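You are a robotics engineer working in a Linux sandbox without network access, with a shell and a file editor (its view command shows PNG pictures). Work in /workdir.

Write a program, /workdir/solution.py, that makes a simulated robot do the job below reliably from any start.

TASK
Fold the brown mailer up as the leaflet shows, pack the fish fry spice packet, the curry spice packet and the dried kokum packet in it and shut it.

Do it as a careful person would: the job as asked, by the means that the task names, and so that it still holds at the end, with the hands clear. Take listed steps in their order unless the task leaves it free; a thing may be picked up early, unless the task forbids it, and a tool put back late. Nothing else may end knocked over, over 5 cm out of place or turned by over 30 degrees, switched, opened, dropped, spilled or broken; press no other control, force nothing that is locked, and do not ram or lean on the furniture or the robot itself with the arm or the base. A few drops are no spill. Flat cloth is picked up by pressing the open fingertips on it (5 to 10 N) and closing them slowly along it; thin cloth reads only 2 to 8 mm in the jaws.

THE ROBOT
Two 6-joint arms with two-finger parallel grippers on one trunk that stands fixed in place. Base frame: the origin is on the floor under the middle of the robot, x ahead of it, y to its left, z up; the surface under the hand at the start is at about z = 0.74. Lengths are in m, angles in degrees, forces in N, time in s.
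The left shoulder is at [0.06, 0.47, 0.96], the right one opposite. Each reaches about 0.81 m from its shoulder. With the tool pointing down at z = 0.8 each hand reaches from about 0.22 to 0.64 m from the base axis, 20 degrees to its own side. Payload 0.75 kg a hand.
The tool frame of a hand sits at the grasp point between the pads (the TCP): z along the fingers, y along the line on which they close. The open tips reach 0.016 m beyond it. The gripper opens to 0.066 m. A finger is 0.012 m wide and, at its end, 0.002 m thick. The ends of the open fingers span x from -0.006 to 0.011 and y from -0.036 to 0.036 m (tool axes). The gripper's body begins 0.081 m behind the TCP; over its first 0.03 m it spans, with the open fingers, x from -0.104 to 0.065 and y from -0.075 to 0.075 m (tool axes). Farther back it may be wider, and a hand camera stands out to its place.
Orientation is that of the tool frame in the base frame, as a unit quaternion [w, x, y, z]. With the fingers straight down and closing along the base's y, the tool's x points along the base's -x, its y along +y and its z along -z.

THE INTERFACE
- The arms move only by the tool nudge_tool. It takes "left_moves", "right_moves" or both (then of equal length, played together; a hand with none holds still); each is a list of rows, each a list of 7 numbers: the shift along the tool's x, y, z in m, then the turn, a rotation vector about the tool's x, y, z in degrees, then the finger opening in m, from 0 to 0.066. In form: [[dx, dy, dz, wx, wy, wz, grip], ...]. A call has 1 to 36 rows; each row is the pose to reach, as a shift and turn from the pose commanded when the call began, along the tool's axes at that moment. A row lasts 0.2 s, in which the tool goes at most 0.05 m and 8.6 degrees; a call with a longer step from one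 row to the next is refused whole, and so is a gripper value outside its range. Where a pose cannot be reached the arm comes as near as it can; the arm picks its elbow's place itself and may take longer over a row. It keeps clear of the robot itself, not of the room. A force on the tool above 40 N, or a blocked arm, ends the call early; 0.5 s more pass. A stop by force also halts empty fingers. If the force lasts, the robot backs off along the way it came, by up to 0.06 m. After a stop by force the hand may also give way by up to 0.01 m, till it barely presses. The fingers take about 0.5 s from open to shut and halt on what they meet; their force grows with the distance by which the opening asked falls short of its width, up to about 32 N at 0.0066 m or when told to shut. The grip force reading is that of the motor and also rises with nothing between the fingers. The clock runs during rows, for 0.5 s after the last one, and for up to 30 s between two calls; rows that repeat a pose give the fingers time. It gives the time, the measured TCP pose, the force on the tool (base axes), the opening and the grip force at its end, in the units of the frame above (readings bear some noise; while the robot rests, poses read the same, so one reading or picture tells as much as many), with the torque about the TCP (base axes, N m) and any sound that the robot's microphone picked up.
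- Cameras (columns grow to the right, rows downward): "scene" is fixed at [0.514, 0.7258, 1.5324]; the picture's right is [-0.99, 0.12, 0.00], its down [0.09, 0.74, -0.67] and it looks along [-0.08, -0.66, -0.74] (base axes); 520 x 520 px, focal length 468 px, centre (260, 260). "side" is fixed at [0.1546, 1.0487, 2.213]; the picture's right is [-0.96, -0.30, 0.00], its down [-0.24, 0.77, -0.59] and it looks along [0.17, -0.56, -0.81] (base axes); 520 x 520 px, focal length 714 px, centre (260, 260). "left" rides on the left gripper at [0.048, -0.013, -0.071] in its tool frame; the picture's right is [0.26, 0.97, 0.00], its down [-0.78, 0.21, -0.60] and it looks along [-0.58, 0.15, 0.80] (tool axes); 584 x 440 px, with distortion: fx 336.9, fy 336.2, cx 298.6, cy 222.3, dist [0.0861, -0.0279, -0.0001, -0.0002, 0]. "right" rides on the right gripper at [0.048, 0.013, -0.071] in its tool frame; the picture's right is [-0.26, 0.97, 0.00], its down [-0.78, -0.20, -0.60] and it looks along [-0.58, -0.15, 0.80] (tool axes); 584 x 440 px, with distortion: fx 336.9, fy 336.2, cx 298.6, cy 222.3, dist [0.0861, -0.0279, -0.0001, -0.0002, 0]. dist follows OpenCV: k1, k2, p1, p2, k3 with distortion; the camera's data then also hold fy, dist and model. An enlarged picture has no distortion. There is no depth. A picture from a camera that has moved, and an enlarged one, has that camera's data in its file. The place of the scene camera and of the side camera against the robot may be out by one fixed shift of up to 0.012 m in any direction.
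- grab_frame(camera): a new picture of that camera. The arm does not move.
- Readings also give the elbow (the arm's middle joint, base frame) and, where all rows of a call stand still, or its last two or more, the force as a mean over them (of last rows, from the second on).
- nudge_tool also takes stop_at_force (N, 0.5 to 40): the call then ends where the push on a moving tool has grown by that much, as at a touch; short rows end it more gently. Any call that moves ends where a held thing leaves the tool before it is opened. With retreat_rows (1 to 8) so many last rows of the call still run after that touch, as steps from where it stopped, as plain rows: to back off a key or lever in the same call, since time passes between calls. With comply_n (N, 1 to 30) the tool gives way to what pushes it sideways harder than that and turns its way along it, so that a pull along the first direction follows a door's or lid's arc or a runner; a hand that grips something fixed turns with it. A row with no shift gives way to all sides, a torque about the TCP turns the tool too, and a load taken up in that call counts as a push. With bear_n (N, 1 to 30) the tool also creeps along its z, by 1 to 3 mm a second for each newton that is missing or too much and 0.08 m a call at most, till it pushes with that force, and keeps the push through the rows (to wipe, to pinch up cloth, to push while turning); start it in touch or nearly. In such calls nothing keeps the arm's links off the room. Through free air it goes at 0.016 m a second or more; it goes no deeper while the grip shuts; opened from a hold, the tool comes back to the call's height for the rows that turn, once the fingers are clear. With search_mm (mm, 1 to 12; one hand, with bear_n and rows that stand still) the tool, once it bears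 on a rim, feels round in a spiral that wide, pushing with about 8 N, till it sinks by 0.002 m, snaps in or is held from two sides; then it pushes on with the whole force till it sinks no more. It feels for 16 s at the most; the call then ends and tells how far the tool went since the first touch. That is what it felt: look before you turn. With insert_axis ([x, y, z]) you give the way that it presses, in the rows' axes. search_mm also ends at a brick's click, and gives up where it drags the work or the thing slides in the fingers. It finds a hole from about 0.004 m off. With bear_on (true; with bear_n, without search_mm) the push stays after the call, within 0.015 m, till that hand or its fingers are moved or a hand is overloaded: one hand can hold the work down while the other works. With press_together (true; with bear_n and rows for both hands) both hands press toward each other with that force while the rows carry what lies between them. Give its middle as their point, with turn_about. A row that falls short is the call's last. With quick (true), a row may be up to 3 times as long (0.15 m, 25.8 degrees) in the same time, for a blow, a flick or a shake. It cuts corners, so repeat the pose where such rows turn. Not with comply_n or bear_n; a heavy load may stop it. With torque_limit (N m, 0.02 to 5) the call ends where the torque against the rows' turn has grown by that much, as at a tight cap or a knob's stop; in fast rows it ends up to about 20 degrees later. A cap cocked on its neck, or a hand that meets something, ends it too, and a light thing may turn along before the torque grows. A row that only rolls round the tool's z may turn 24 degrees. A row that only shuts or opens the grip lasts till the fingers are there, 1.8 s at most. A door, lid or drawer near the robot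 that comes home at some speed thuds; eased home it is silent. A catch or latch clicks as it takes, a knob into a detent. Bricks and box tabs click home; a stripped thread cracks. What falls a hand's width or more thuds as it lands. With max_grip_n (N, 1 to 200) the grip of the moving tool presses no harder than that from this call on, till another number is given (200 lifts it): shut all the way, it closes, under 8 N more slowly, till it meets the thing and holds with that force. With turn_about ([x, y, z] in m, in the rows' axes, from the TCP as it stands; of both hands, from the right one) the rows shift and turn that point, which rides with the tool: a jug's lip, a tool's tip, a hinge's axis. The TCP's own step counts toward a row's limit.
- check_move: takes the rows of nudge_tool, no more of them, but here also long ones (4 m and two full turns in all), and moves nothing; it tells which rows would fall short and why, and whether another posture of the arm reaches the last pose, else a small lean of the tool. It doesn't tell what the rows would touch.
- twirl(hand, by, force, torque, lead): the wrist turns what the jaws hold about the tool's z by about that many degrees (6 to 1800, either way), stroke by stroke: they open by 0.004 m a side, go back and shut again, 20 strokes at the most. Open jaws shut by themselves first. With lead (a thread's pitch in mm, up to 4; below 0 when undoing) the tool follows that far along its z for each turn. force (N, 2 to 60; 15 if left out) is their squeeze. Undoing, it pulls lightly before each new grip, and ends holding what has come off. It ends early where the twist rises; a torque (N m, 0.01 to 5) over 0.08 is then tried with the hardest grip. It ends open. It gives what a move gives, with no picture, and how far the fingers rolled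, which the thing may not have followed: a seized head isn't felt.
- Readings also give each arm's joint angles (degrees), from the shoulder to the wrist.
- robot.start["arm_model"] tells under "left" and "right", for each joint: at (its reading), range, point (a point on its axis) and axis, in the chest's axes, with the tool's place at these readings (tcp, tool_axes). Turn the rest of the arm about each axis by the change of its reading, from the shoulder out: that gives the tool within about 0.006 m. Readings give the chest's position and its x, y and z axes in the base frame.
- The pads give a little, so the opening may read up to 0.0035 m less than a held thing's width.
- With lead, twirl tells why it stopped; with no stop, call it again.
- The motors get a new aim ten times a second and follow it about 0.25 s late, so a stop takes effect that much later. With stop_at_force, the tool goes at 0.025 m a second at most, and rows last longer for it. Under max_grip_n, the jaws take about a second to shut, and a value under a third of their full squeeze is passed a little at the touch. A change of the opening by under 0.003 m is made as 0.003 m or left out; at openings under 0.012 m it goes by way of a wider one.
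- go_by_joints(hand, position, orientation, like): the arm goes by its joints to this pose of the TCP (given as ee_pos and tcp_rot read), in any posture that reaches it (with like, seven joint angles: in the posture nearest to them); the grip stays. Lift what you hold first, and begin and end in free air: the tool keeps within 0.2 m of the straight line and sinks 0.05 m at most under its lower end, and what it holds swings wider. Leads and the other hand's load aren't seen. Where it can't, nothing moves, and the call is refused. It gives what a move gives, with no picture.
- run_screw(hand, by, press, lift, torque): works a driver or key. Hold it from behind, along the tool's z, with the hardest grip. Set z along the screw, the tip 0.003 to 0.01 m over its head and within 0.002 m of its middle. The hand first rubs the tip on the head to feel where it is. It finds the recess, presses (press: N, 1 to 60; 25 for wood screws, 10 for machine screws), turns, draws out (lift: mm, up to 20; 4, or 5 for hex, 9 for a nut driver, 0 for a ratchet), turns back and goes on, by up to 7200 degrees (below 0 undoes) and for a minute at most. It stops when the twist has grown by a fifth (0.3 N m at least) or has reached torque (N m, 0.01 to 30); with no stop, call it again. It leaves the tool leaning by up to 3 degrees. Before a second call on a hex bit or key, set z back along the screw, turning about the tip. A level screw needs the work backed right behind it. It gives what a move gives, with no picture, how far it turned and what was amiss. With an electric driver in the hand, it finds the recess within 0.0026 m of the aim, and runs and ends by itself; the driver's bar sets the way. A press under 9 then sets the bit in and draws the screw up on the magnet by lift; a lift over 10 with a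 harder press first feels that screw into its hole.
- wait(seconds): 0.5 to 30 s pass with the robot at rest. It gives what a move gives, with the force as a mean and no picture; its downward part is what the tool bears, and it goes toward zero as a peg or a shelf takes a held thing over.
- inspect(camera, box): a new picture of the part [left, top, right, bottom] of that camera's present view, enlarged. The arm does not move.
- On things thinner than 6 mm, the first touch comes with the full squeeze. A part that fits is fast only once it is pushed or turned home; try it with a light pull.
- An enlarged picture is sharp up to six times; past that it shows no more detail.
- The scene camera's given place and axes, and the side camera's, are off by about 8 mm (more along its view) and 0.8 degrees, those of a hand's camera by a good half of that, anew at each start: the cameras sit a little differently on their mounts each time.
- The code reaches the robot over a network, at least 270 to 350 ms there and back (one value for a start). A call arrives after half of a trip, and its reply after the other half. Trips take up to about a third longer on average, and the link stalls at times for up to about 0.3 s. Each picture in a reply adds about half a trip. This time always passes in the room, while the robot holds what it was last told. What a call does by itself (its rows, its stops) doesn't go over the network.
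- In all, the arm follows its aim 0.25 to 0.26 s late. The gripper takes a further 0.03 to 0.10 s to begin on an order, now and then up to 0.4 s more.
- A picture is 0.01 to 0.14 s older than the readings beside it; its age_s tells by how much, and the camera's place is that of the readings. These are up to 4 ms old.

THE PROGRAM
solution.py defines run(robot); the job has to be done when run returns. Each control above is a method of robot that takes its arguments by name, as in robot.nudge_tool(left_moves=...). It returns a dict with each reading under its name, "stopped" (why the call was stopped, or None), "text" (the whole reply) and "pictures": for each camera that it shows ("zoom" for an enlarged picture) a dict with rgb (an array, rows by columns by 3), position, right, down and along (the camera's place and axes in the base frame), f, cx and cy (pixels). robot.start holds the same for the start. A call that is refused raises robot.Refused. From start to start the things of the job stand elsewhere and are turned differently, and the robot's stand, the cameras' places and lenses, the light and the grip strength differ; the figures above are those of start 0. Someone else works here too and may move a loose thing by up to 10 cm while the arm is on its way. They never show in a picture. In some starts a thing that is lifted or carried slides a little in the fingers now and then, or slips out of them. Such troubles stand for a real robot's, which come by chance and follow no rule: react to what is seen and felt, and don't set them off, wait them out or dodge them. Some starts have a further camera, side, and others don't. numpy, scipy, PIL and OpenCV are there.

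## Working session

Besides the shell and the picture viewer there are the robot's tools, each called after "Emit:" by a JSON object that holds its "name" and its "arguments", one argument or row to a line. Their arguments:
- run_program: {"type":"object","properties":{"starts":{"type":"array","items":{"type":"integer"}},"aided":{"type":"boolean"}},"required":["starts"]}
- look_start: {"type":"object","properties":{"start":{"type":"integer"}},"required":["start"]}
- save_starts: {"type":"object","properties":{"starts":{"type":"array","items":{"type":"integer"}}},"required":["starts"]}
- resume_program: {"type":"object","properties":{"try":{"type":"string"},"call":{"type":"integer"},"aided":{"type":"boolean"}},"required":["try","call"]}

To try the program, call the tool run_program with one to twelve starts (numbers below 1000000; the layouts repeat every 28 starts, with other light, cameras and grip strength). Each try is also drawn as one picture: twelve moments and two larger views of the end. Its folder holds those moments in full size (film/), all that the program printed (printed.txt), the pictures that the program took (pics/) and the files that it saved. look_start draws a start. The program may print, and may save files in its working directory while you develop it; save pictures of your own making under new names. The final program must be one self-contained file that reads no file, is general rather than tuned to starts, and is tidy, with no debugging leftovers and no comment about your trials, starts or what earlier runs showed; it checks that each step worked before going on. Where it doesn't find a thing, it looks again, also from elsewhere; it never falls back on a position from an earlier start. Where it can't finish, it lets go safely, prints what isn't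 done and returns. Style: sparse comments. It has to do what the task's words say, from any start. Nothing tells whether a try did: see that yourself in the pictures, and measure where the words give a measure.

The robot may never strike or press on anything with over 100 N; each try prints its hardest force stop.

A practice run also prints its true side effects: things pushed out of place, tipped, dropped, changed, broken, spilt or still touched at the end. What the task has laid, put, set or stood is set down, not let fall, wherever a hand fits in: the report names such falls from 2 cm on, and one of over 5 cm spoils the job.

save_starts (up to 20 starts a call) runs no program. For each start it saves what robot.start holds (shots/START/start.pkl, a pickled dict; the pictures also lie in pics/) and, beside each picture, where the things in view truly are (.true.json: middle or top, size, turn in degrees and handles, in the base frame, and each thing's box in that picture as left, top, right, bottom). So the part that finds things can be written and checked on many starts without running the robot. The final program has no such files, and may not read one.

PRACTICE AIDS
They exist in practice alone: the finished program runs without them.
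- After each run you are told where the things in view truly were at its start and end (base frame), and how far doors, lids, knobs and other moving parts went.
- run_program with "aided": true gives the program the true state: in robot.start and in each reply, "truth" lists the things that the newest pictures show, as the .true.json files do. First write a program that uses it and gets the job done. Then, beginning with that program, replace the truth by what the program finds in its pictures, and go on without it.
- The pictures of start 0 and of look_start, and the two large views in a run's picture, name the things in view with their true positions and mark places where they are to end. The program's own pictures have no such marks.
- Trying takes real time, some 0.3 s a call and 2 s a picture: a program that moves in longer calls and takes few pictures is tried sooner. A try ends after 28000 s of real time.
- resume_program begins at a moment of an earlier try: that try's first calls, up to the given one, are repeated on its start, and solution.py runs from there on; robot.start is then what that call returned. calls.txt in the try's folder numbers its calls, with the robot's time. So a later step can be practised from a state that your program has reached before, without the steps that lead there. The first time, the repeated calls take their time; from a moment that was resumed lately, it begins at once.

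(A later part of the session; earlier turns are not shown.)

```bash
cd /workdir && cat src/a_core.py src/b_model.py
```

```text
"""Folds a roll-end mailer, packs three packets into it and shuts it."""
import re
from itertools import product

import cv2
import numpy as np
from scipy.linalg import block_diag
from scipy.ndimage import gaussian_filter1d, minimum_filter1d
from scipy.optimize import least_squares
from scipy.spatial.transform import Rotation

TABLE = 0.74
OPEN = 0.066
TIP = np.array([0.0028, 0, 0.016])
UP = np.array([0.0, 0.0, 1.0])


class Trouble(Exception):
    """A step that could not be done."""


def rot(vector):
    return cv2.Rodrigues(np.asarray(vector, float))[0]


def rotvec(matrix):
    return Rotation.from_matrix(matrix).as_rotvec()


def rot_y(degrees):
    c, s = np.cos(np.radians(degrees)), np.sin(np.radians(degrees))
    return np.array([[c, 0, s], [0, 1, 0], [-s, 0, c]])


def rot_z(degrees):
    c, s = np.cos(np.radians(degrees)), np.sin(np.radians(degrees))
    return np.array([[c, -s, 0], [s, c, 0], [0, 0, 1]])


def tool(heading, tilt=0, roll=0):
    """Tool axes: the fingers lean out of the vertical by tilt, towards heading."""
    return rot_z(heading) @ rot_y(180 - tilt) @ rot_z(roll)


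def lowest(axes):
    """How far a fingertip's lowest corner lies under its middle."""
    return np.abs(axes[2, :2]) @ [0.0047, 0.002]


def clear_of_stand(p, axes):
    """Whether the gripper's body keeps off the robot's stand."""
    corners = p + np.array(list(product((-0.03, 0.06), (-0.075, 0.075), (-0.081, -0.115)))) @ axes.T
    return np.maximum(corners[:, 0] - 0.175, corners[:, 2] - 0.835).min() > 0


def between(a, b, step, turn):
    """Poses (position, axes, opening) after a, up to b, in even steps."""
    w = rotvec(a[1].T @ b[1])
    n = int(np.ceil(max(1, np.linalg.norm(b[0] - a[0]) / step, np.degrees(np.linalg.norm(w)) / turn)))
    return [(a[0] + (b[0] - a[0]) * t, a[1] @ rot(w * t), a[2] + (b[2] - a[2]) * t)
            for t in np.arange(1, n + 1) / n]


# ---------------------------------------------------------------- arms

class Arm:
    """One arm, with its sag, joint friction and softness allowed for."""

    UPPER, BEND, FORE, HAND = 0.30594, 11.31, 0.3, 0.1996
    LOW = np.array([-172, -100, 5, -172, 8, -172])
    HIGH = np.array([172, 68, 175, 172, 123, 172])
    STIFFNESS = np.array([1.1, 5.5, 4.3, 1.0, 1.0, 0.2])

    def __init__(self, rig, name):
        self.rig, self.name = rig, name
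        self.side = 1 if name == 'left' else -1
        self.shoulder = np.array([0.06, 0.47 * self.side, 0.96])
        self.error = np.zeros(9)
        self.way = np.zeros(6)
        self.reset(min(OPEN, self.width()))

    def reset(self, grip):
        self.sent, self.aim = (*self.reading(), grip), (*self.read(), grip)
        self.q = self.strained = self.joints()
        self.push, self.unsure = np.zeros(3), True

    def reading(self):
        w, x, y, z = self.rig.state[self.name + '_tcp_rot']
        return np.array(self.rig.state[self.name + '_ee_pos']), Rotation.from_quat([x, y, z, w]).as_matrix()

    def read(self, error=None):
        """Where the tool truly is, given the errors of the six joint readings and of the shoulder's place."""
        error = self.error if error is None else error
        p, axes = self.reading()
        (a, plain), (b, true) = self.links(self.joints())[:2], self.links(self.joints() + error[:6])[:2]
        return p + b - a + error[6:], true @ plain.T @ axes

    def tip(self, finger=0):
        """Where one fingertip, or the middle between both, truly is."""
        p, axes = self.read()
        return p + axes @ (TIP + [0, self.side * finger * self.width() / 2, 0])

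    def joints(self):
        return np.delete(self.rig.state[self.name + '_joint angles'], 2)

    def width(self):
        return self.rig.state[self.name + '_width']

    def force(self):
        return np.array(self.rig.state[self.name + '_contact_force'])

    def links(self, q):
        """Tool position and axes, and each joint's point and axis."""
        waist = rot_z(-self.side * q[0])
        upper = waist @ rot_y(q[1])
        fore = upper @ rot_y(q[2])
        rolled = fore @ rot_z(-self.side * q[3])
        axes = rolled @ rot_y(q[4]) @ rot_z(-self.side * q[5])
        elbow = self.shoulder + upper @ [0.06, 0, 0.3]
        wrist = elbow + fore[:, 2] * self.FORE
        points = np.array([self.shoulder, self.shoulder, elbow, wrist, wrist, wrist])
        spins = np.array([-self.side * UP, waist[:, 1], waist[:, 1], -self.side * fore[:, 2],
                          rolled[:, 1], -self.side * axes[:, 2]])
        return wrist + axes[:, 2] * self.HAND, axes, points, spins

    def solve(self, p, axes, slack=0):
        """Joint readings for a true tool pose, or None; the last joint may stay short by slack."""
        d = p - self.error[6:] - axes[:, 2] * self.HAND - self.shoulder
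        span = np.linalg.norm(d)
        if not 0.12 < span < self.UPPER + self.FORE - 0.006:
            return None
        heading = np.degrees(np.arctan2(d[1], d[0]))
        slope = np.degrees(np.arccos(d[2] / span))
        upper, fore = (np.degrees(np.arccos((a * a + span * span - b * b) / (2 * a * span)))
                       for a, b in ((self.UPPER, self.FORE), (self.FORE, self.UPPER)))
        lift = slope - upper - self.BEND
        m = (rot_z(heading) @ rot_y(slope + fore)).T @ axes
        a, b, c = np.degrees([np.arctan2(m[1, 2], m[0, 2]), np.arccos(np.clip(m[2, 2], -1, 1)),
                              np.arctan2(m[2, 1], -m[2, 0])])
        q = np.array([-self.side * heading, lift, slope + fore - lift, -self.side * a, b, -self.side * c])
        q -= self.error[:6]
        q[5] = np.clip(q[5], -170, 170) if abs(q[5]) < 170 + slack else q[5]
        return q if np.all((q > self.LOW) & (q < self.HIGH)) else None

    def nearest(self, p, axes):
        """Joint readings for a pose, with the tool leaning a little about its tip where that is needed to reach."""
        tip = p + axes @ TIP
        spin = np.cross(axes[:, 2], tip - self.shoulder)
        for lean in np.arange(0, 12, 0.5):
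            leaning = rot(spin * np.radians(lean) / np.linalg.norm(spin)) @ axes
            q = self.solve(tip - leaning @ TIP, leaning, 9)
            if q is not None:
                if lean or abs(q[5]) == 170: say('LEAN', self.name, lean, q[5].round(), tip.round(2))  #dev
                return q
        raise Trouble(f'the {self.name} hand cannot reach {p.round(2)}')

    def pointing(self, tip):
        """A pose for dragging with the shut fingers' tip; near the shoulder they lean back, or friction wedges them down."""
        out = (tip - self.shoulder)[:2]
        axes = tool(np.degrees(np.arctan2(out[1], out[0])), np.interp(np.linalg.norm(out), (0.38, 0.5, 0.72), (-12, 14, 40)))
        return tip - axes @ TIP, axes, 0.0

    def viewing(self, point, heading, slant, distance):
        """Pose from which the hand's camera sees a point between the open fingers."""
        axes = tool(heading, slant - 27)
        p = point - axes @ (np.array([-0.455, 0.117 * self.side, 0.883]) * distance + [0.048, -0.013 * self.side, -0.071])
        wrist = p - axes[:, 2] * self.HAND - self.shoulder
        out = np.linalg.norm(wrist[:2])
        excess = 1 - np.clip(out, 0.165, np.sqrt(0.58 ** 2 - wrist[2] ** 2)) / out
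        return p - wrist * [excess, excess, 0], axes, OPEN

    def command(self, pose, push):
        """The pose to ask for so that the arm rests at pose and pushes with push."""
        q = self.nearest(*pose[:2])
        p, _, points, spins = self.links(q)
        lever = np.cross(spins, p - points)
        strained = q + lever @ push / self.STIFFNESS
        self.way = np.clip(self.way + (strained - self.strained) / 0.1, -1, 1)
        self.q, self.strained = q, strained
        elbow, wrist, hand = (np.hypot(*(x - self.shoulder)[:2]) for x in (points[2], points[3], p))
        load = 0.4 * elbow + 0.4 * wrist + 0.2 * hand
        sag = np.array([0, 3.35 * load, 1.35 * (0.7 * wrist + 0.3 * hand - elbow),
                        -1.5 * lever[3, 2], -lever[4, 2], 0])
        friction = np.array([0.15, 0.05 + 2 * load, 0.43, 0.18, 0.2, 0.18])
        return (*self.links(strained - sag + friction * self.way)[:2], pose[2])

    def rows(self, poses, push=(0, 0, 0), step=0.035, turn=7.5, dwell=0):
        """Rows through the poses; the push goes over evenly into the new one."""
        path = [self.aim]
        for pose in poses:
            path += between(path[-1], pose, step, turn)
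        quick = 3 if step > 0.05 else 1
        rows = [self.sent]
        for i, pose in enumerate(path[1:], 1):
            now = self.push + (np.array(push) - self.push) * i / (len(path) - 1)
            rows += between(rows[-1], self.command(pose, now), 0.049 * quick, 8.5 * quick)
        self.aim, self.sent, self.push = path[-1], rows[-1], np.array(push, float)
        return rows[1:] + rows[-1:] * round(dwell / 0.2)

    def go(self, *poses, **options):
        self.rig.go({self: poses}, **options)

    def settle(self):
        """Work off an error that friction has left, by stepping aside and back."""
        error = self.read()[0] - self.aim[0]
        if np.linalg.norm(error) > 0.002:
            self.go(self.shifted(-error * 0.005 / np.linalg.norm(error)), self.aim, step=0.003)

    def grip(self, opening, force=200):
        self.rig.play({self: (self.sent, self.rows([self.shifted(grip=opening)], self.push, dwell=0.4))}, max_grip_n=force)

    def shifted(self, shift=(0, 0, 0), grip=None):
        return self.aim[0] + shift, self.aim[1], self.aim[2] if grip is None else grip

    def route(self, pose):
        """Poses on the straight way in joint space to a pose."""
        goal = self.nearest(*pose[:2])
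        n = int(np.abs(goal - self.q).max() / 17) + 1
        poses = []
        for t in np.arange(1, n + 1) / n:
            p, axes = self.links(self.q + (goal - self.q) * t + self.error[:6])[:2]
            p += self.error[6:]
            p[2] = max(p[2], min(pose[0][2], self.aim[0][2]))
            poses.append((p, axes, pose[2]))
        return poses

    def travel(self, pose):
        self.rig.travel({self: pose})

    def jump(self, pose):
        """Go by joints, after which the commanded pose is known exactly."""
        p, axes, _ = self.command(pose, np.zeros(3))
        x, y, z, w = map(float, Rotation.from_matrix(axes).as_quat())
        self.rig.call('go_by_joints', hand=self.name, position=p.tolist(), orientation=[w, x, y, z],
                      like=np.insert(self.q, 2, 0).tolist())
        self.sent, self.aim, self.push = (p, axes, self.aim[2]), (*pose[:2], self.aim[2]), np.zeros(3)
        self.unsure = False
        self.rig.log([self])  #dev


class Rig:
    """The robot's two arms and its latest readings."""

    def __init__(self, robot):
        self.robot, self.state = robot, robot.start
        self.left, self.right = Arm(self, 'left'), Arm(self, 'right')
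        self.clicks = 0

    def call(self, control, **arguments):
        try:
            self.state = getattr(self.robot, control)(**arguments)
        except self.robot.Refused as refusal:
            self.restart(self.left, self.right)
            raise Trouble(f'a move was refused: {refusal}') from None

    def restart(self, *stopped):
        """A stop leaves both arms slack: go on from their readings, and let the other hand press again."""
        pressing = {arm: (arm.aim, arm.push) for arm in (self.left, self.right) if arm not in stopped and arm.push.any()}
        for arm in (self.left, self.right):
            arm.reset(arm.aim[2])
        for arm, (aim, push) in pressing.items():
            arm.go(aim, push=push)

    def play(self, moves, **options):
        """Play the rows of one or both arms: {arm: (pose commanded before, rows)}."""
        count = max(len(rows) for _, rows in moves.values())
        left = {arm: [start] + rows + rows[-1:] * (count - len(rows)) for arm, (start, rows) in moves.items()}
        while count > 0:
            call = {arm.name + '_moves': [
                [*map(float, (*(axes.T @ (q - p)), *np.degrees(rotvec(axes.T @ r)), np.clip(grip, 0, OPEN)))]
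                for q, r, grip in rows[:36]] for arm, ((p, axes, _), *rows) in left.items()}
            self.call('nudge_tool', **call, **options)
            self.log(moves)  #dev
            self.clicks += 'click' in self.state.get('heard', '')
            short = {arm: text for arm in left for key, text in self.state.items() if arm.name + ' hand out of reach' in key}
            for arm in short:
                arm.unsure = True
            stop = self.state['stopped']
            if not stop:
                done = min([int(re.search(r'\d+', text)[0]) for text in short.values()], default=36)
                left = {arm: rows[done:] for arm, rows in left.items()}
            elif 'left the tool' in stop:
                row = int(re.search(r'row (\d+)', stop)[1])
                left = {arm: left[arm][max(1, row - 1):] if arm in left else [arm.sent] * (count + 2 - max(2, row))
                        for arm in (self.left, self.right)}
                left = {arm: [(*arm.reading(), rows[0][2])] + rows for arm, rows in left.items()}
            else:
                self.restart(*moves)
                raise Trouble('a move was cut short')
            count = min(map(len, left.values())) - 1

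    def go(self, paths, push=(0, 0, 0), **options):
        """Move one or both arms through their poses: {arm: poses}."""
        self.play({arm: (arm.sent, arm.rows(poses, push[arm] if isinstance(push, dict) else push, **options))
                   for arm, poses in paths.items()})

    def travel(self, goals):
        """Move one or both arms quickly through free air: {arm: pose}."""
        self.play({arm: (arm.sent, arm.rows(arm.route(pose), step=0.09, turn=22, dwell=0.2))
                   for arm, pose in goals.items()}, quick=True)
        for arm in goals:
            if arm.unsure or np.linalg.norm((arm.read()[0] - arm.aim[0]) / [0.009, 0.009, 0.0055]) > 1:
                note('jump', arm.name, arm.unsure, ((arm.read()[0] - arm.aim[0]) * 1e3).round())  #dev
                arm.jump(arm.aim)


# ---------------------------------------------------------------- the mailer's shape

def die_cut():
    """Panels of the flat blank: parent, a point on the crease, its axis, outline.

    The frame's origin is the middle of the base; x runs from front to back, y to the left.
    """
    def rect(x0, x1, y0, y1):
        return [(x0, y0), (x1, y0), (x1, y1), (x0, y1)]

    panels = {
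        'base': (None, None, None, rect(-0.0515, 0.0515, -0.103, 0.103)),
        'front': ('base', (-0.0515, 0), (0, 1), rect(-0.125, -0.0515, -0.1, 0.1)),
        'back': ('base', (0.0515, 0), (0, -1), rect(0.0515, 0.125, -0.1, 0.1)),
        'lid': ('back', (0.125, 0), (0, -1), rect(0.125, 0.224, -0.0924, 0.0924)),
        'tuck': ('lid', (0.224, 0), (0, -1), [(0.224, -0.088), (0.272, -0.088), (0.286, -0.082), (0.292, -0.068),
                                              (0.292, 0.068), (0.286, 0.082), (0.272, 0.088), (0.224, 0.088)]),
    }
    ear = [(0.0545, 0.1), (0.1225, 0.1), (0.1225, 0.12), (0.105, 0.148), (0.0545, 0.148)]
    for n, s in (('l', 1), ('r', -1)):
        for name, parent, outline in (
                ('fe', 'front', [(-x, y) for x, y in ear]),
                ('be', 'back', ear),
                ('out', 'base', rect(-0.053, 0.053, 0.1032, 0.1763)),
                ('top', n + 'out', rect(-0.049, 0.049, 0.1763, 0.1833)),
                ('in', n + 'top', [(-0.049, 0.1833), (0.049, 0.1833), (0.0465, 0.2555), (-0.0465, 0.2555)]),
                ('wing', 'lid', [(0.127, 0.0924), (0.217, 0.0924), (0.194, 0.156), (0.17, 0.155), (0.143, 0.126)])):
            panels[n + name] = (parent, (0, s * outline[0][1]), (s, 0), [(x, s * y) for x, y in outline])
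    return panels


PANELS = die_cut()
HALF = 0.0015


def frames(angles):
    """Turn and shift of each panel, for crease angles in degrees."""
    result = {'base': (np.eye(3), UP * HALF)}
    for name, (parent, point, axis, _) in PANELS.items():
        if parent:
            axes, shift = result[parent]
            turn, point = rot(np.radians(angles.get(name, 0)) * np.array([*axis, 0])), np.array([*point, 0])
            result[name] = (axes @ turn, shift + axes @ (point - turn @ point))
    return result


def on(angles, name, x, y, z=0.0):
    """Where a point of the flat blank gets to."""
    axes, shift = frames(angles)[name]
    return axes @ [x, y, z] + shift
```

```bash
cd /workdir && sed -n 1,440p src/m_steps.py
```

```text
# ---------------------------------------------------------------- the job

class Job:
    """Points and leans are given in the mailer's frame for the left hand, and are mirrored for the right."""

    WORK = np.array([0.385, 0.235, -4])
    HOME = np.array([0.33, 0.11, 2])
    LID_VIEW = (-0.02, 0.005, 0.065), -60, 65, 0.31

    def __init__(self, robot):
        self.rig = Rig(robot)
        self.left, self.right = self.rig.left, self.rig.right
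        self.scene = Scene(self.rig)
        self.spots, self.packed, self.folded = {}, [], set()
        self.doubts, self.source = {}, None

    def place(self, point, pose=None):
        x, y, yaw = self.scene.pose if pose is None else pose
        return np.array([x, y, TABLE]) + rot_z(yaw) @ point

    def local(self, point):
        return rot_z(-self.scene.pose[2]) @ (point - self.place((0, 0, 0)))

    def towards(self, arm, vector):
        return rot_z(self.scene.pose[2]) @ (np.array(vector, float) * [1, arm.side, 1])

    def at(self, arm, point, lean, grip=0.0, finger=0):
        """Pose with one fingertip, or the middle between both, at a point."""
        mirror = np.diag([1, arm.side, 1])
        axes = rot_z(self.scene.pose[2]) @ mirror @ (tool(*lean) if np.ndim(lean) == 1 else lean) @ mirror
        return self.place(mirror @ point) - axes @ (TIP + [0, arm.side * finger * grip / 2, 0]), axes, grip

    def view(self, arm, point, heading, slant, distance):
        spot = self.place(np.array(point) * [1, arm.side, 1])
        return arm.viewing(spot, self.scene.pose[2] + arm.side * heading, slant, distance)

    def look(self, arm, *view, still=False, **guesses):
        """Look at the mailer from a view or from where the hand is, and failing that from farther away."""
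        if view:
            arm.travel(self.view(arm, *view))
        if not still:
            self.scene.loosen()
        if self.scene.look(arm, **guesses):
            return
        for heading in (-60, -30, -85):
            arm.travel(self.view(arm, (0.03, 0.03, 0.04), heading, 40, 0.42))
            self.scene.loosen()
            if self.scene.look(arm, **{**guesses, 'shift': 0.2, 'turn': 60}):
                return
        raise Trouble('the mailer is not to be seen')

    def press(self, poses, force):
        """Bring hands down on what lies at their poses and keep them pressing: {arm: pose}."""
        poses = {arm: (p + UP * lowest(axes), axes, grip) for arm, (p, axes, grip) in poses.items()}
        self.rig.go({arm: [(p + UP * 0.008, *rest)] for arm, (p, *rest) in poses.items()})
        self.rig.go({arm: [pose] for arm, pose in poses.items()}, push=-UP * force, step=0.004)
        for _ in range(3):
            gaps = {arm: max(-0.004, arm.aim[0][2] - arm.read()[0][2]) for arm in poses}
            if max(map(abs, gaps.values())) < 0.002:
                return
            self.rig.go({arm: [arm.shifted(UP * (z - gap)) for z in (0.002, 0)] for arm, gap in gaps.items()}, push=-UP * force)

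    def hold(self, arm, point, lean, *view, force=18, **guesses):
        """Press on a point of the mailer with one hand, and see with the other that it is there."""
        for _ in range(3):
            p, axes, grip = self.at(arm, point, lean)
            far = np.linalg.norm(p - arm.aim[0]) > 0.045
            if arm.push.any():
                self.leave(arm, height=0.05 if far else 0.01)
            if far:
                arm.travel((p + UP * 0.09, axes, grip))
            self.press({arm: (p, axes, grip)}, force)
            self.look(self.right if arm is self.left else self.left, *view, **guesses)
            note('hold off', ((arm.read()[0] - self.at(arm, point, lean)[0]) @ rot_z(self.scene.pose[2]) * 1e3).round())  #dev
            if np.linalg.norm((self.at(arm, point, lean)[0] - arm.read()[0])[:2]) < 0.013:
                return
        raise Trouble('the mailer cannot be held down')

    def park(self, arm):
        return np.array([0.3, 0.3 * arm.side + 0.08, 0.98]), tool(-45 * arm.side), OPEN

    def leave(self, *arms, height=0.1):
        self.rig.go({arm: [(arm.read()[0] + UP * z, *arm.aim[1:]) for z in (0, 0.004, height)] for arm in arms})

    def step_aside(self):
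        if self.right.push.any():
            self.leave(self.right, height=0.002)
            self.right.go(self.right.shifted(self.towards(self.right, (0, 0.09, 0.06))))

    def slide(self, goal, left_pins):
        """Pin flat parts of the mailer with both hands and move it to goal (x, y, yaw)."""
        start = self.scene.pose
        steps = np.linspace(start, start + 1.1 * (goal - start), 5)
        paths = {}
        for arm, pins in ((self.left, left_pins), (self.right, ((0, -0.215), (0, -0.14), (0.088, -0.12), (0, -0.07)))):
            for pin in pins:
                path = [arm.pointing(self.place([*pin, 2 * HALF], step)) for step in steps]
                if all(clear_of_stand(p, axes) and arm.solve(p, axes) is not None
                       and np.linalg.norm((p - arm.shoulder)[:2]) > 0.295 for p, axes, _ in path):
                    paths[arm] = path
                    break
            else:
                raise Trouble('the mailer is out of reach')
        self.step_aside()
        self.rig.travel({arm: (path[0][0] + UP * 0.09, *path[0][1:]) for arm, path in paths.items()})
        self.press({arm: path[0] for arm, path in paths.items()}, 9)
        moves = {arm: (arm.sent, []) for arm in paths}
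        heights = {arm: arm.read()[0][2] - path[0][0][2] - lowest(path[0][1]) for arm, path in paths.items()}
        for i in range(5):
            for arm, path in paths.items():
                p, axes, grip = path[i]
                way = (path[max(i, 1)][0] - path[max(i, 1) - 1][0]) * [1, 1, 0]
                height = heights[arm] + lowest(axes)
                moves[arm][1].extend(arm.rows([(p + UP * height, axes, grip)], step=0.007,
                                              push=9 * (0.4 * way / (np.linalg.norm(way) + 0.002) - UP), dwell=0.2))
            count = max(len(rows) for _, rows in moves.values())
            for _, rows in moves.values():
                rows.extend(rows[-1:] * (count - len(rows)))
        self.rig.play(moves, bear_n=7)
        self.leave(*paths)
        self.left.unsure = self.right.unsure = True
        self.scene.expect_pose(goal, 0.005 + 0.15 * np.linalg.norm((goal - start)[:2]), 2 + 0.15 * abs(goal - start)[2])

    def near(self, goal, slack=1):
        """Whether the mailer is near goal; away from the right arm it may be off by less."""
        off = (self.scene.pose - goal) / [0.012, 0.01, 4]
        return max(*np.abs(off), off @ [0.7, 1.3, 0]) < slack

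    def bring(self, goal, slack=1, pins=((0, 0.225), (0.035, 0.215), (-0.012, 0.03), (0.005, 0.01))):
        """Slide the mailer, with its side flaps still flat, until it is near goal."""
        for _ in range(4):
            if self.near(goal, slack):
                return
            self.slide(goal, pins)
            self.look(self.left, (0.05, 0.04, 0.03), -55, 45, 0.32)
            slack = 1.2
        if not self.near(goal, 2):
            raise Trouble('the mailer does not slide into place')

    def pry(self, edge, length, angle):
        """Slide an open left fingertip along the table against a flat flap's edge and lift that by friction."""
        arm, way = self.left, self.towards(self.left, (0, -1, 0))
        p, axes, _ = self.at(arm, (*edge, 0), (-90, 7, -90), OPEN, 1)
        goal = self.place((*edge, 0))

        def pose(ahead, height):
            return p + way * ahead + UP * height, axes, OPEN

        arm.travel(pose(-0.011, 0.07))
        arm.go(pose(-0.011, 0.02), pose(-0.009, 0.008), step=0.015)
        arm.go(pose(-0.007, 0), push=-UP * 4, step=0.003)
        floor = min(0.001, (arm.tip(1) - goal)[2])
        L = []; rec = lambda: L.append('%.1f/%.1f' % tuple((arm.tip(1) - goal) @ np.column_stack([way, UP]) * 1e3)); rec()  #dev
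        arm.go(pose(0, floor), push=way * 8 - UP * 3.5, step=0.002, dwell=0.2)
        rec()  #dev
        ahead, start, rows = np.clip((arm.tip(1) - goal) @ way, 0, 0.004), arm.sent, []
        for a in np.radians(np.r_[0, 4, 9:angle:8, angle]):
            rows += arm.rows([pose(ahead + length * (1 - np.cos(a)), floor + length * np.sin(a))],
                             push=7 * (way * np.cos(a) - UP * np.sin(a)))
        self.rig.play({arm: (start, rows)})
        rec(); self.mark('pried ' + ' '.join(L))  #dev
        arm.go(arm.shifted(-way * 0.004 + UP * 0.002), arm.shifted(-way * 0.025 + UP * 0.02))

    def lift_flap(self, creases, edge, length, angle, least, heading=-45, tries=2):
        """Pry a flap on the left up, and tell whether its creases are seen to stay bent by the least angle."""
        guesses = np.array([0, 2.5, 1.7]) * least / len(creases)
        for tried in range(tries):
            self.pry(edge, length, angle + 3 * tried)
            self.look(self.left, (*edge, 0), heading - 30 * (tried % 2), 33, 0.23, **dict.fromkeys(creases, guesses))
            if sum(self.scene.angles[name] for name in creases) > least:
                return True
        return False

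    def find(self):
        self.scene.expect_pose((0.35, 0.18, 0), 0.1, 30)
        self.right.jump(self.park(self.right))
        self.left.jump(self.view(self.left, (0.04, 0, 0), -35, 25, 0.42))
        self.look(self.left, shift=0.2, turn=60)
        self.look(self.left, (0.05, 0, 0), -80, 50, 0.3, still=True)
        self.look(self.left, (0.08, 0.03, 0), 0, 40, 0.26, still=True)
        self.left.travel(self.view(self.left, (0.05, 0, 0), -60, 45, 0.4))
        yaw = self.scene.pose[2]
        self.look(self.right, (0.03, 0.05, 0), yaw - 90, 55, 0.3, still=True)
        self.look(self.right, (0.03, 0.08, 0), yaw - 35, 45, 0.27, still=True)

    def by_flap(self, name, point, skew, roll=-90, **angles):
        """Pose of the left hand that pinches a flap on the left, for these crease angles."""
        axes, shift = frames(angles)[name]
        return self.at(self.left, axes @ [*point, 0] + shift, axes @ tool(skew - 90, 90, roll))

    def by_wing(self, *stations):
        return [self.by_flap('lwing', (0.18, 0.12), -max(0, back + lid - 30) / 2, back=back, lid=lid, lwing=wing)
                for back, lid, wing in stations]

    def lead(self, there, dwell, back, rise=0.0):
        """Pinch a flap on the left at the first pose, lead it there slowly, pause, and let it go on the way back."""
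        arm, (p, axes, _) = self.left, there[0]
        away = self.towards(arm, (0, 0.045, rise))
        arm.travel((p + away + UP * 0.04, axes, 0.036))
        arm.go((p + away, axes, 0.036), (p, axes, 0.036), step=0.015)
        arm.go((p, axes, 0.0), dwell=0.4)
        self.mark('pinched %.1f' % (arm.width() * 1e3))  #dev
        if 0.001 < arm.width() < 0.006:
            arm.go(*there[1:], step=0.006, dwell=dwell)
            self.mark('farthest w %.1f' % (arm.width() * 1e3))  #dev
            arm.go(*back, step=0.02)
        arm.go(arm.shifted(grip=0.036))
        arm.go(arm.shifted(self.towards(arm, (0, 0.07, 0.03))))

    def raise_back(self):
        """Lift the back wall by the lid's left wing, far enough for the lid to clear what stands behind it."""
        self.bring(np.array([np.clip(self.scene.pose[0] - 0.02, 0.295, 0.34), 0.24, 0]), 1,
                   [(0.175, 0.12), (0.09, 0.12), (0, 0.14), (0.015, 0.02)])
        self.left.travel(self.view(self.left, (0.08, 0.05, 0), -50, 35, 0.32))
        if self.scene.angles['lwing'] < 18:
            self.hold(self.right, (0.09, 0.12, 0.003), (-58, 42, 0))
            self.lift_flap(['lwing'], (0.182, 0.1555), 0.0631, 54, 15)
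        self.hold(self.right, (max(-0.01, 0.305 - self.scene.pose[0]), 0.05, 0.003), (-50, 42, 0))
        self.lead(self.by_wing((self.scene.angles['back'], 0, 45), (22, 7, 40), (45, 7, 30), (70, 3, 20), (100, -10, 10)), 2,
                  self.by_wing((70, -5, 15), (50, -3, 20)), 0.012)
        self.leave(self.right)
        self.scene.expect(8, lid=-3, lwing=10)
        self.look(self.left, (0.06, 0.03, 0.04), -60, 50, 0.32, back=(0, 25, 45))

    def set_back(self):
        """Bend the back wall well past upright, so that it stays up."""
        self.bring(self.WORK + [0.012, 0, -2])
        self.hold(self.right, (-0.028, 0.06, 0.003), (-62, 45, 0))
        back, lid = self.scene.angles['back'], self.scene.angles['lid']
        stations = [(75, -5, 15), (92, -12, 10), (112, -30, 5), (132, -48, 0), (158, -68, -10), (168, -74, -12)]
        self.lead(self.by_wing((back, lid, 22 if back < 55 else 5), *(s for s in stations if s[0] > back + 25)),
                  6, self.by_wing((135, -58, -10), (110, -48, -10), (84, -35, -5)))
        self.leave(self.right, height=0.04)
        self.scene.expect(10, lwing=0, rwing=-5, lbe=-15, rbe=-15)
        self.look(self.left, (0.04, 0.03, 0.05), -60, 55, 0.32, back=(42, 65, 80), lid=(-3, -20, -30))

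    def back_wall(self):
        self.doubts = dict(back=(0, 25, 45, 65, 80), lid=(0, 0, -3, -20, -30))
        for attempt in range(7):
            if self.folded or self.scene.angles['back'] > (72 if attempt < 4 else 66):
                return
            if self.scene.angles['back'] < 22:
                self.raise_back()
            else:
                self.set_back()
        raise Trouble('the back wall does not stay up')

    def pushing(self, arm, angles, name, edge, depth, lean, grip, finger, aside=0):
        """Pose in which a finger's flank bears on a panel's free edge, or its tip on the panel's outer face."""
        axes, shift = frames(angles)[name]
        heading, tilt = lean
        flank = tool(heading, tilt + (5 if finger > 0 else -20))[:, 2]
        way = flank if flank @ axes[:, 2] < 0 else axes @ rot_z(heading)[:, 0]
        tip = axes @ [*edge, -HALF] + shift + depth * way - 0.003 * (finger < 0) * tool(heading, tilt + 90)[:, 2]
        return self.at(arm, tip, rot(np.radians(aside) * rot_z(heading)[:, 0]) @ tool(heading, tilt, -90), grip, finger)

    def lift_front(self):
        """Lift the front wall by its left ear, far enough for a finger to get under it."""
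        def by_ear(*stations):
            return [self.by_flap('lfe', (-0.092, 0.123), 0.6 * front, front=front, lfe=ear) for front, ear in stations]

        self.hold(self.right, (0.018, 0.068, 0.003), (-76, 46, 0), (-0.06, 0.1, 0), -60, 40, 0.26)
        if self.scene.angles['lfe'] < 20:
            self.lift_flap(['lfe'], (-0.085, 0.148), 0.048, 66, 15, -85)
        self.lead(by_ear((self.scene.angles['front'], 50), (25, 50), (50, 45), (68, 35)), 1, by_ear((45, 30), (32, 28)), 0.012)
        self.scene.expect(8, lfe=25)
        self.look(self.left, (-0.06, 0.03, 0.02), -85, 45, 0.26, front=(0, 22))

    def sweep_front(self):
        """Push the front wall well past upright, so that it stays up."""
        arm = self.left
        self.hold(self.right, (0.024, 0.089, 0.003), (-76, 45, 0))
        angles = np.r_[self.scene.angles['front']:140:12, 146]
        path = [self.pushing(arm, {'front': a}, 'front', (-0.125, -0.026), np.interp(a, (4, 15, 50, 100, 146), (0, 0.013, 0.013, 0.026, 0.018)),
                             (0, np.interp(a, (50, 135), (6, 28))), np.interp(a, (70, 120), (OPEN, 0.03)), 1) for a in angles]
        path = [(p, axes @ rot_z(180), grip) for p, axes, grip in path]
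        clear = self.towards(arm, (-0.008, 0, 0))
        arm.travel((path[0][0] + clear + UP * 0.06, *path[0][1:]))
        arm.go((path[0][0] + clear, *path[0][1:]), step=0.02)
        self.right.go(self.right.aim, push=self.towards(arm, (-4, 0, -18)))
        arm.go(*path, step=0.003, dwell=5)
        self.mark('front held')  #dev
        self.right.go(self.right.aim, push=-UP * 18)
        back = path[max(0, np.searchsorted(angles, 66) - 1):][::-1]
        arm.go(*back, (back[-1][0] + clear + UP * 0.07, *back[-1][1:]), step=0.02)
        self.scene.expect(15, lfe=5, rfe=-5)
        self.look(arm, (-0.02, 0.03, 0.04), -100, 45, 0.3, front=(15, 40, 60, 80))

    def front_wall(self):
        self.doubts = dict(front=(0, 20, 50, 78))
        sweeps = 0
        for _ in range(7):
            if self.folded:
                break
            self.bring(self.WORK, 2)
            if self.scene.angles['front'] > (70 if sweeps < 2 else 58):
                break
            if self.scene.angles['front'] < 11:
                self.lift_front()
            else:
                self.sweep_front()
                sweeps += 1
        else:
            raise Trouble('the front wall does not stay up')
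        self.step_aside()
        zoom(self)  #dev

    def hold_front(self):
        """Keep the front wall upright and the mailer down with the right hand."""
        arm, lean = self.right, (-90, 45, 0)
        self.look(self.left, (0, 0.07, 0.03), -80, 50, 0.27)
        p, axes, grip = self.at(arm, on(self.scene.angles, 'front', -0.107, 0.065), lean, 0.05)
        arm.travel((p - 0.05 * axes[:, 2], axes, grip))
        arm.go((p, axes, grip))
        pose = self.at(arm, (-0.0515, 0.065, 0.056), lean)
        arm.go(pose, step=0.004, dwell=0.6)
        self.mark('front pinched %.1f' % (arm.width() * 1e3))  #dev
        if not 0.001 < arm.width() < 0.006:
            raise Trouble('the front wall is not in the grip')
        arm.go(pose, push=-UP * 10)
        self.scene.expect(3, front=88)
        self.scene.expect_pose()
        self.look(self.left)

    def fold_in(self, arm, crease, axes, finger, radii, force):
        """Push a side flap round its crease with one finger and pinch it flat; tell whether both layers were felt."""
        def pose(inside, outside, grip, finger):
            return self.at(arm, crease + axes @ [inside, outside, 0], axes @ tool(-90, 50, 0), grip, finger)

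        def station(angle, radius, gap):
            c, s = np.cos(np.radians(angle)), np.sin(np.radians(angle))
            inside = radius * s - 0.004 * c
            return pose(finger * inside, radius * c + 0.004 * s, max(0, inside + gap), finger)

        angles = (-45, -10, 20, 45, 70, 90, 110, 135)
        path = [station(a, np.interp(a, (45, 110), radii), 0.014) for a in angles[:-1]]
        path.append(station(angles[-1], radii[1] - 0.005, 0.008))
        out = self.towards(arm, (0, 0.05, 0.02))
        arm.travel((path[0][0] + out, *path[0][1:]))
        first, rows = arm.sent, []
        for a, stop in zip(angles, path):
            way = self.towards(arm, axes @ rot_z(-finger * a) @ [finger, 0, 0])
            rows += arm.rows([stop], way * np.interp(a, (-10, 45, 90, 135), (0, force, force, 0)), step=0.012)
        self.rig.play({arm: (first, rows)})
        arm.go(pose(finger * 0.0015, -0.016, 0.0, 0), step=0.006, dwell=1)
        self.mark('flap pinched %.1f' % (arm.width() * 1e3))  #dev
        double = 0.0028 < arm.width() < 0.008
        arm.go(*path[:4:-1], (path[5][0] + out, *path[5][1:]), step=0.012)
        self.mark('flap free')  #dev
        return double

    def fold_ear(self, arm, name, *view):
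        end, self.doubts = 1 if name[1] == 'b' else -1, {name: (-10, 40, 90)}
        for tried in range(3):
            felt = self.fold_in(arm, np.array([end * 0.0515, 0.1, 0.014]), np.eye(3), -end, (0.036, 0.03), 2.2)
            self.look(arm, *view, **({name: (94,)} if felt else self.doubts))
            if felt or tried == 2 and self.scene.angles[name] > 86:
                return self.folded.add(name)
        raise Trouble(f'an ear on the {arm.name} does not fold in')

    def left_ears(self):
        for name in ('lfe', 'lbe'):
            if name not in self.folded:
                self.fold_ear(self.left, name, (0, 0.09, 0.03), -80, 40, 0.25)

    def rolling(self, arm, *stations):
        """Poses that lead an inner wall through stations (outer wall, knee, tilt, opening, depth)."""
        return [self.pushing(arm, {'lout': out, 'ltop': knee / 4, 'lin': knee * 3 / 4}, 'lin', (-0.018, 0.2555), depth,
                             (-90, tilt), grip, -1, 6) for out, knee, tilt, grip, depth in stations]

    def under(self, arm, y, z):
        return self.at(arm, (-0.018, y, z), tool(-90, 42, -90))

    def astride(self, arm, y, z, grip=0.0, finger=0):
        return self.at(arm, (-0.018, y, z), rot_y(-6) @ tool(-90, 0, -90), grip, finger)

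    def roll_over(self, arm, *lead_in):
        """Roll a side wall over its ears, ending with the fingers astride it.

        The finger bears near the knee at first and slides out from there, so that both of the knee's creases bend.
        """
        outer, top, inner = (self.scene.angles[arm.name[0] + name] for name in ('out', 'top', 'in'))
        if outer > 35 and top + inner > 55:
            path = [self.at(arm, on({'lout': out}, 'lout', -0.018, 0.166, -0.005),
                            rot_y(-6) @ tool(-90, min(45, 90 - out), -90), OPEN, 1) for out in (38, 50, 70, 88)]
            path.insert(0, (path[0][0] + self.towards(arm, (0, 0.05, 0.05)), *path[0][1:]))
        else:
            path = [*lead_in, *self.rolling(arm, (45, 28, 42, 0, 0.045), (60, 35, 42, 0, 0.045), (75, 45, 35, 0, 0.045),
                                            (88, 50, 25, 0.02, 0.05), (90, 65, 15, 0.05, 0.05), (90, 82, 5, OPEN, 0.036),
                                            (90, 100, 0, OPEN, 0.026))]
        arm.travel(path[0])
        arm.go(*path[1:], *self.rolling(arm, (90, 120, 0, 0.056, 0.024), (90, 140, 0, 0.044, 0.024), (90, 160, 0, 0.028, 0.024)),
               step=0.012)
        self.mark('rolled')  #dev

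    def fork(self, arm, upper, lower, height):
        """Pose with one fingertip on a side wall's top and the other against its inner wall."""
        across = np.array([0.042, upper - lower, 0.022])
        width = np.linalg.norm(across)
        y = across / width
        z = rot(y * np.radians(25)) @ np.cross(y, [0, -1, 0])
        z /= np.linalg.norm(z)
        return self.at(arm, (0.034, upper, height), np.column_stack([np.cross(y, z), y, z]), width, 1)

    def drag_home(self, arm):
        """Pinch a rolled wall low down, then push its inner wall outward and drag it down with one fingertip."""
        arm.go(self.astride(arm, 0.1, 0.03, 0.04), self.astride(arm, 0.1, 0.013, 0.04), step=0.008)
        arm.go(self.astride(arm, 0.1, 0.014), dwell=0.6)
        self.m(arm, 'pinched')  #dev
        if not 0.006 < arm.width() < 0.013:
            raise Trouble(f'the {arm.name} side wall is not rolled over')
        offset = np.clip((arm.read()[0] - arm.aim[0]) @ self.towards(arm, (0, 1, 0)), -0.003, 0.007)
        arm.go(self.astride(arm, 0.0955 + offset, 0.02, 0.02, -1), step=0.003)
        arm.go(self.astride(arm, 0.099 + offset, 0.02, 0.02, -1), push=self.towards(arm, (0, 3, 0)), step=0.001)
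        self.m(arm, 'pushed')  #dev
        arm.go(self.astride(arm, 0.099 + offset, 0.012, 0.02, -1), push=self.towards(arm, (0, 3, -4)), step=0.001)
        self.m(arm, 'dragged')  #dev
        arm.go(self.astride(arm, 0.09 + offset, 0.014, 0.02, -1), self.astride(arm, 0.09, 0.03, 0.02, -1),
               self.astride(arm, 0.09, 0.06, 0.05, -1), step=0.012)
        return offset

    def press_home(self, arm, offset):
        """Press a rolled wall's top down while the other finger holds its inner wall closed."""
        def push(outward, down):
            return self.towards(arm, (0, outward, -down))

        hover = self.fork(arm, 0.103 + offset, 0.091 + offset, 0.089)
        arm.go(hover, push=push(3.5, 0), step=0.012)
        self.m(arm, 'hover')  #dev
        arm.go(self.fork(arm, 0.103 + offset, 0.091 + offset, 0.081), push=push(4, 4), step=0.002)
        self.m(arm, 'landed')  #dev
        for lower in (0.0925 + offset, 0.0955 + offset):
            arm.go(self.fork(arm, 0.1 + offset, lower, 0.08), push=push(4, 5), step=0.001, turn=2)
            self.m(arm, 'closed')  #dev
            arm.go(self.fork(arm, 0.1 + offset, lower, 0.075), push=push(7, 24), step=0.0008, dwell=0.4)
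            self.m(arm, 'pressed')  #dev
            if self.rig.clicks or arm.tip(1)[2] < TABLE + 0.07:
                break
```

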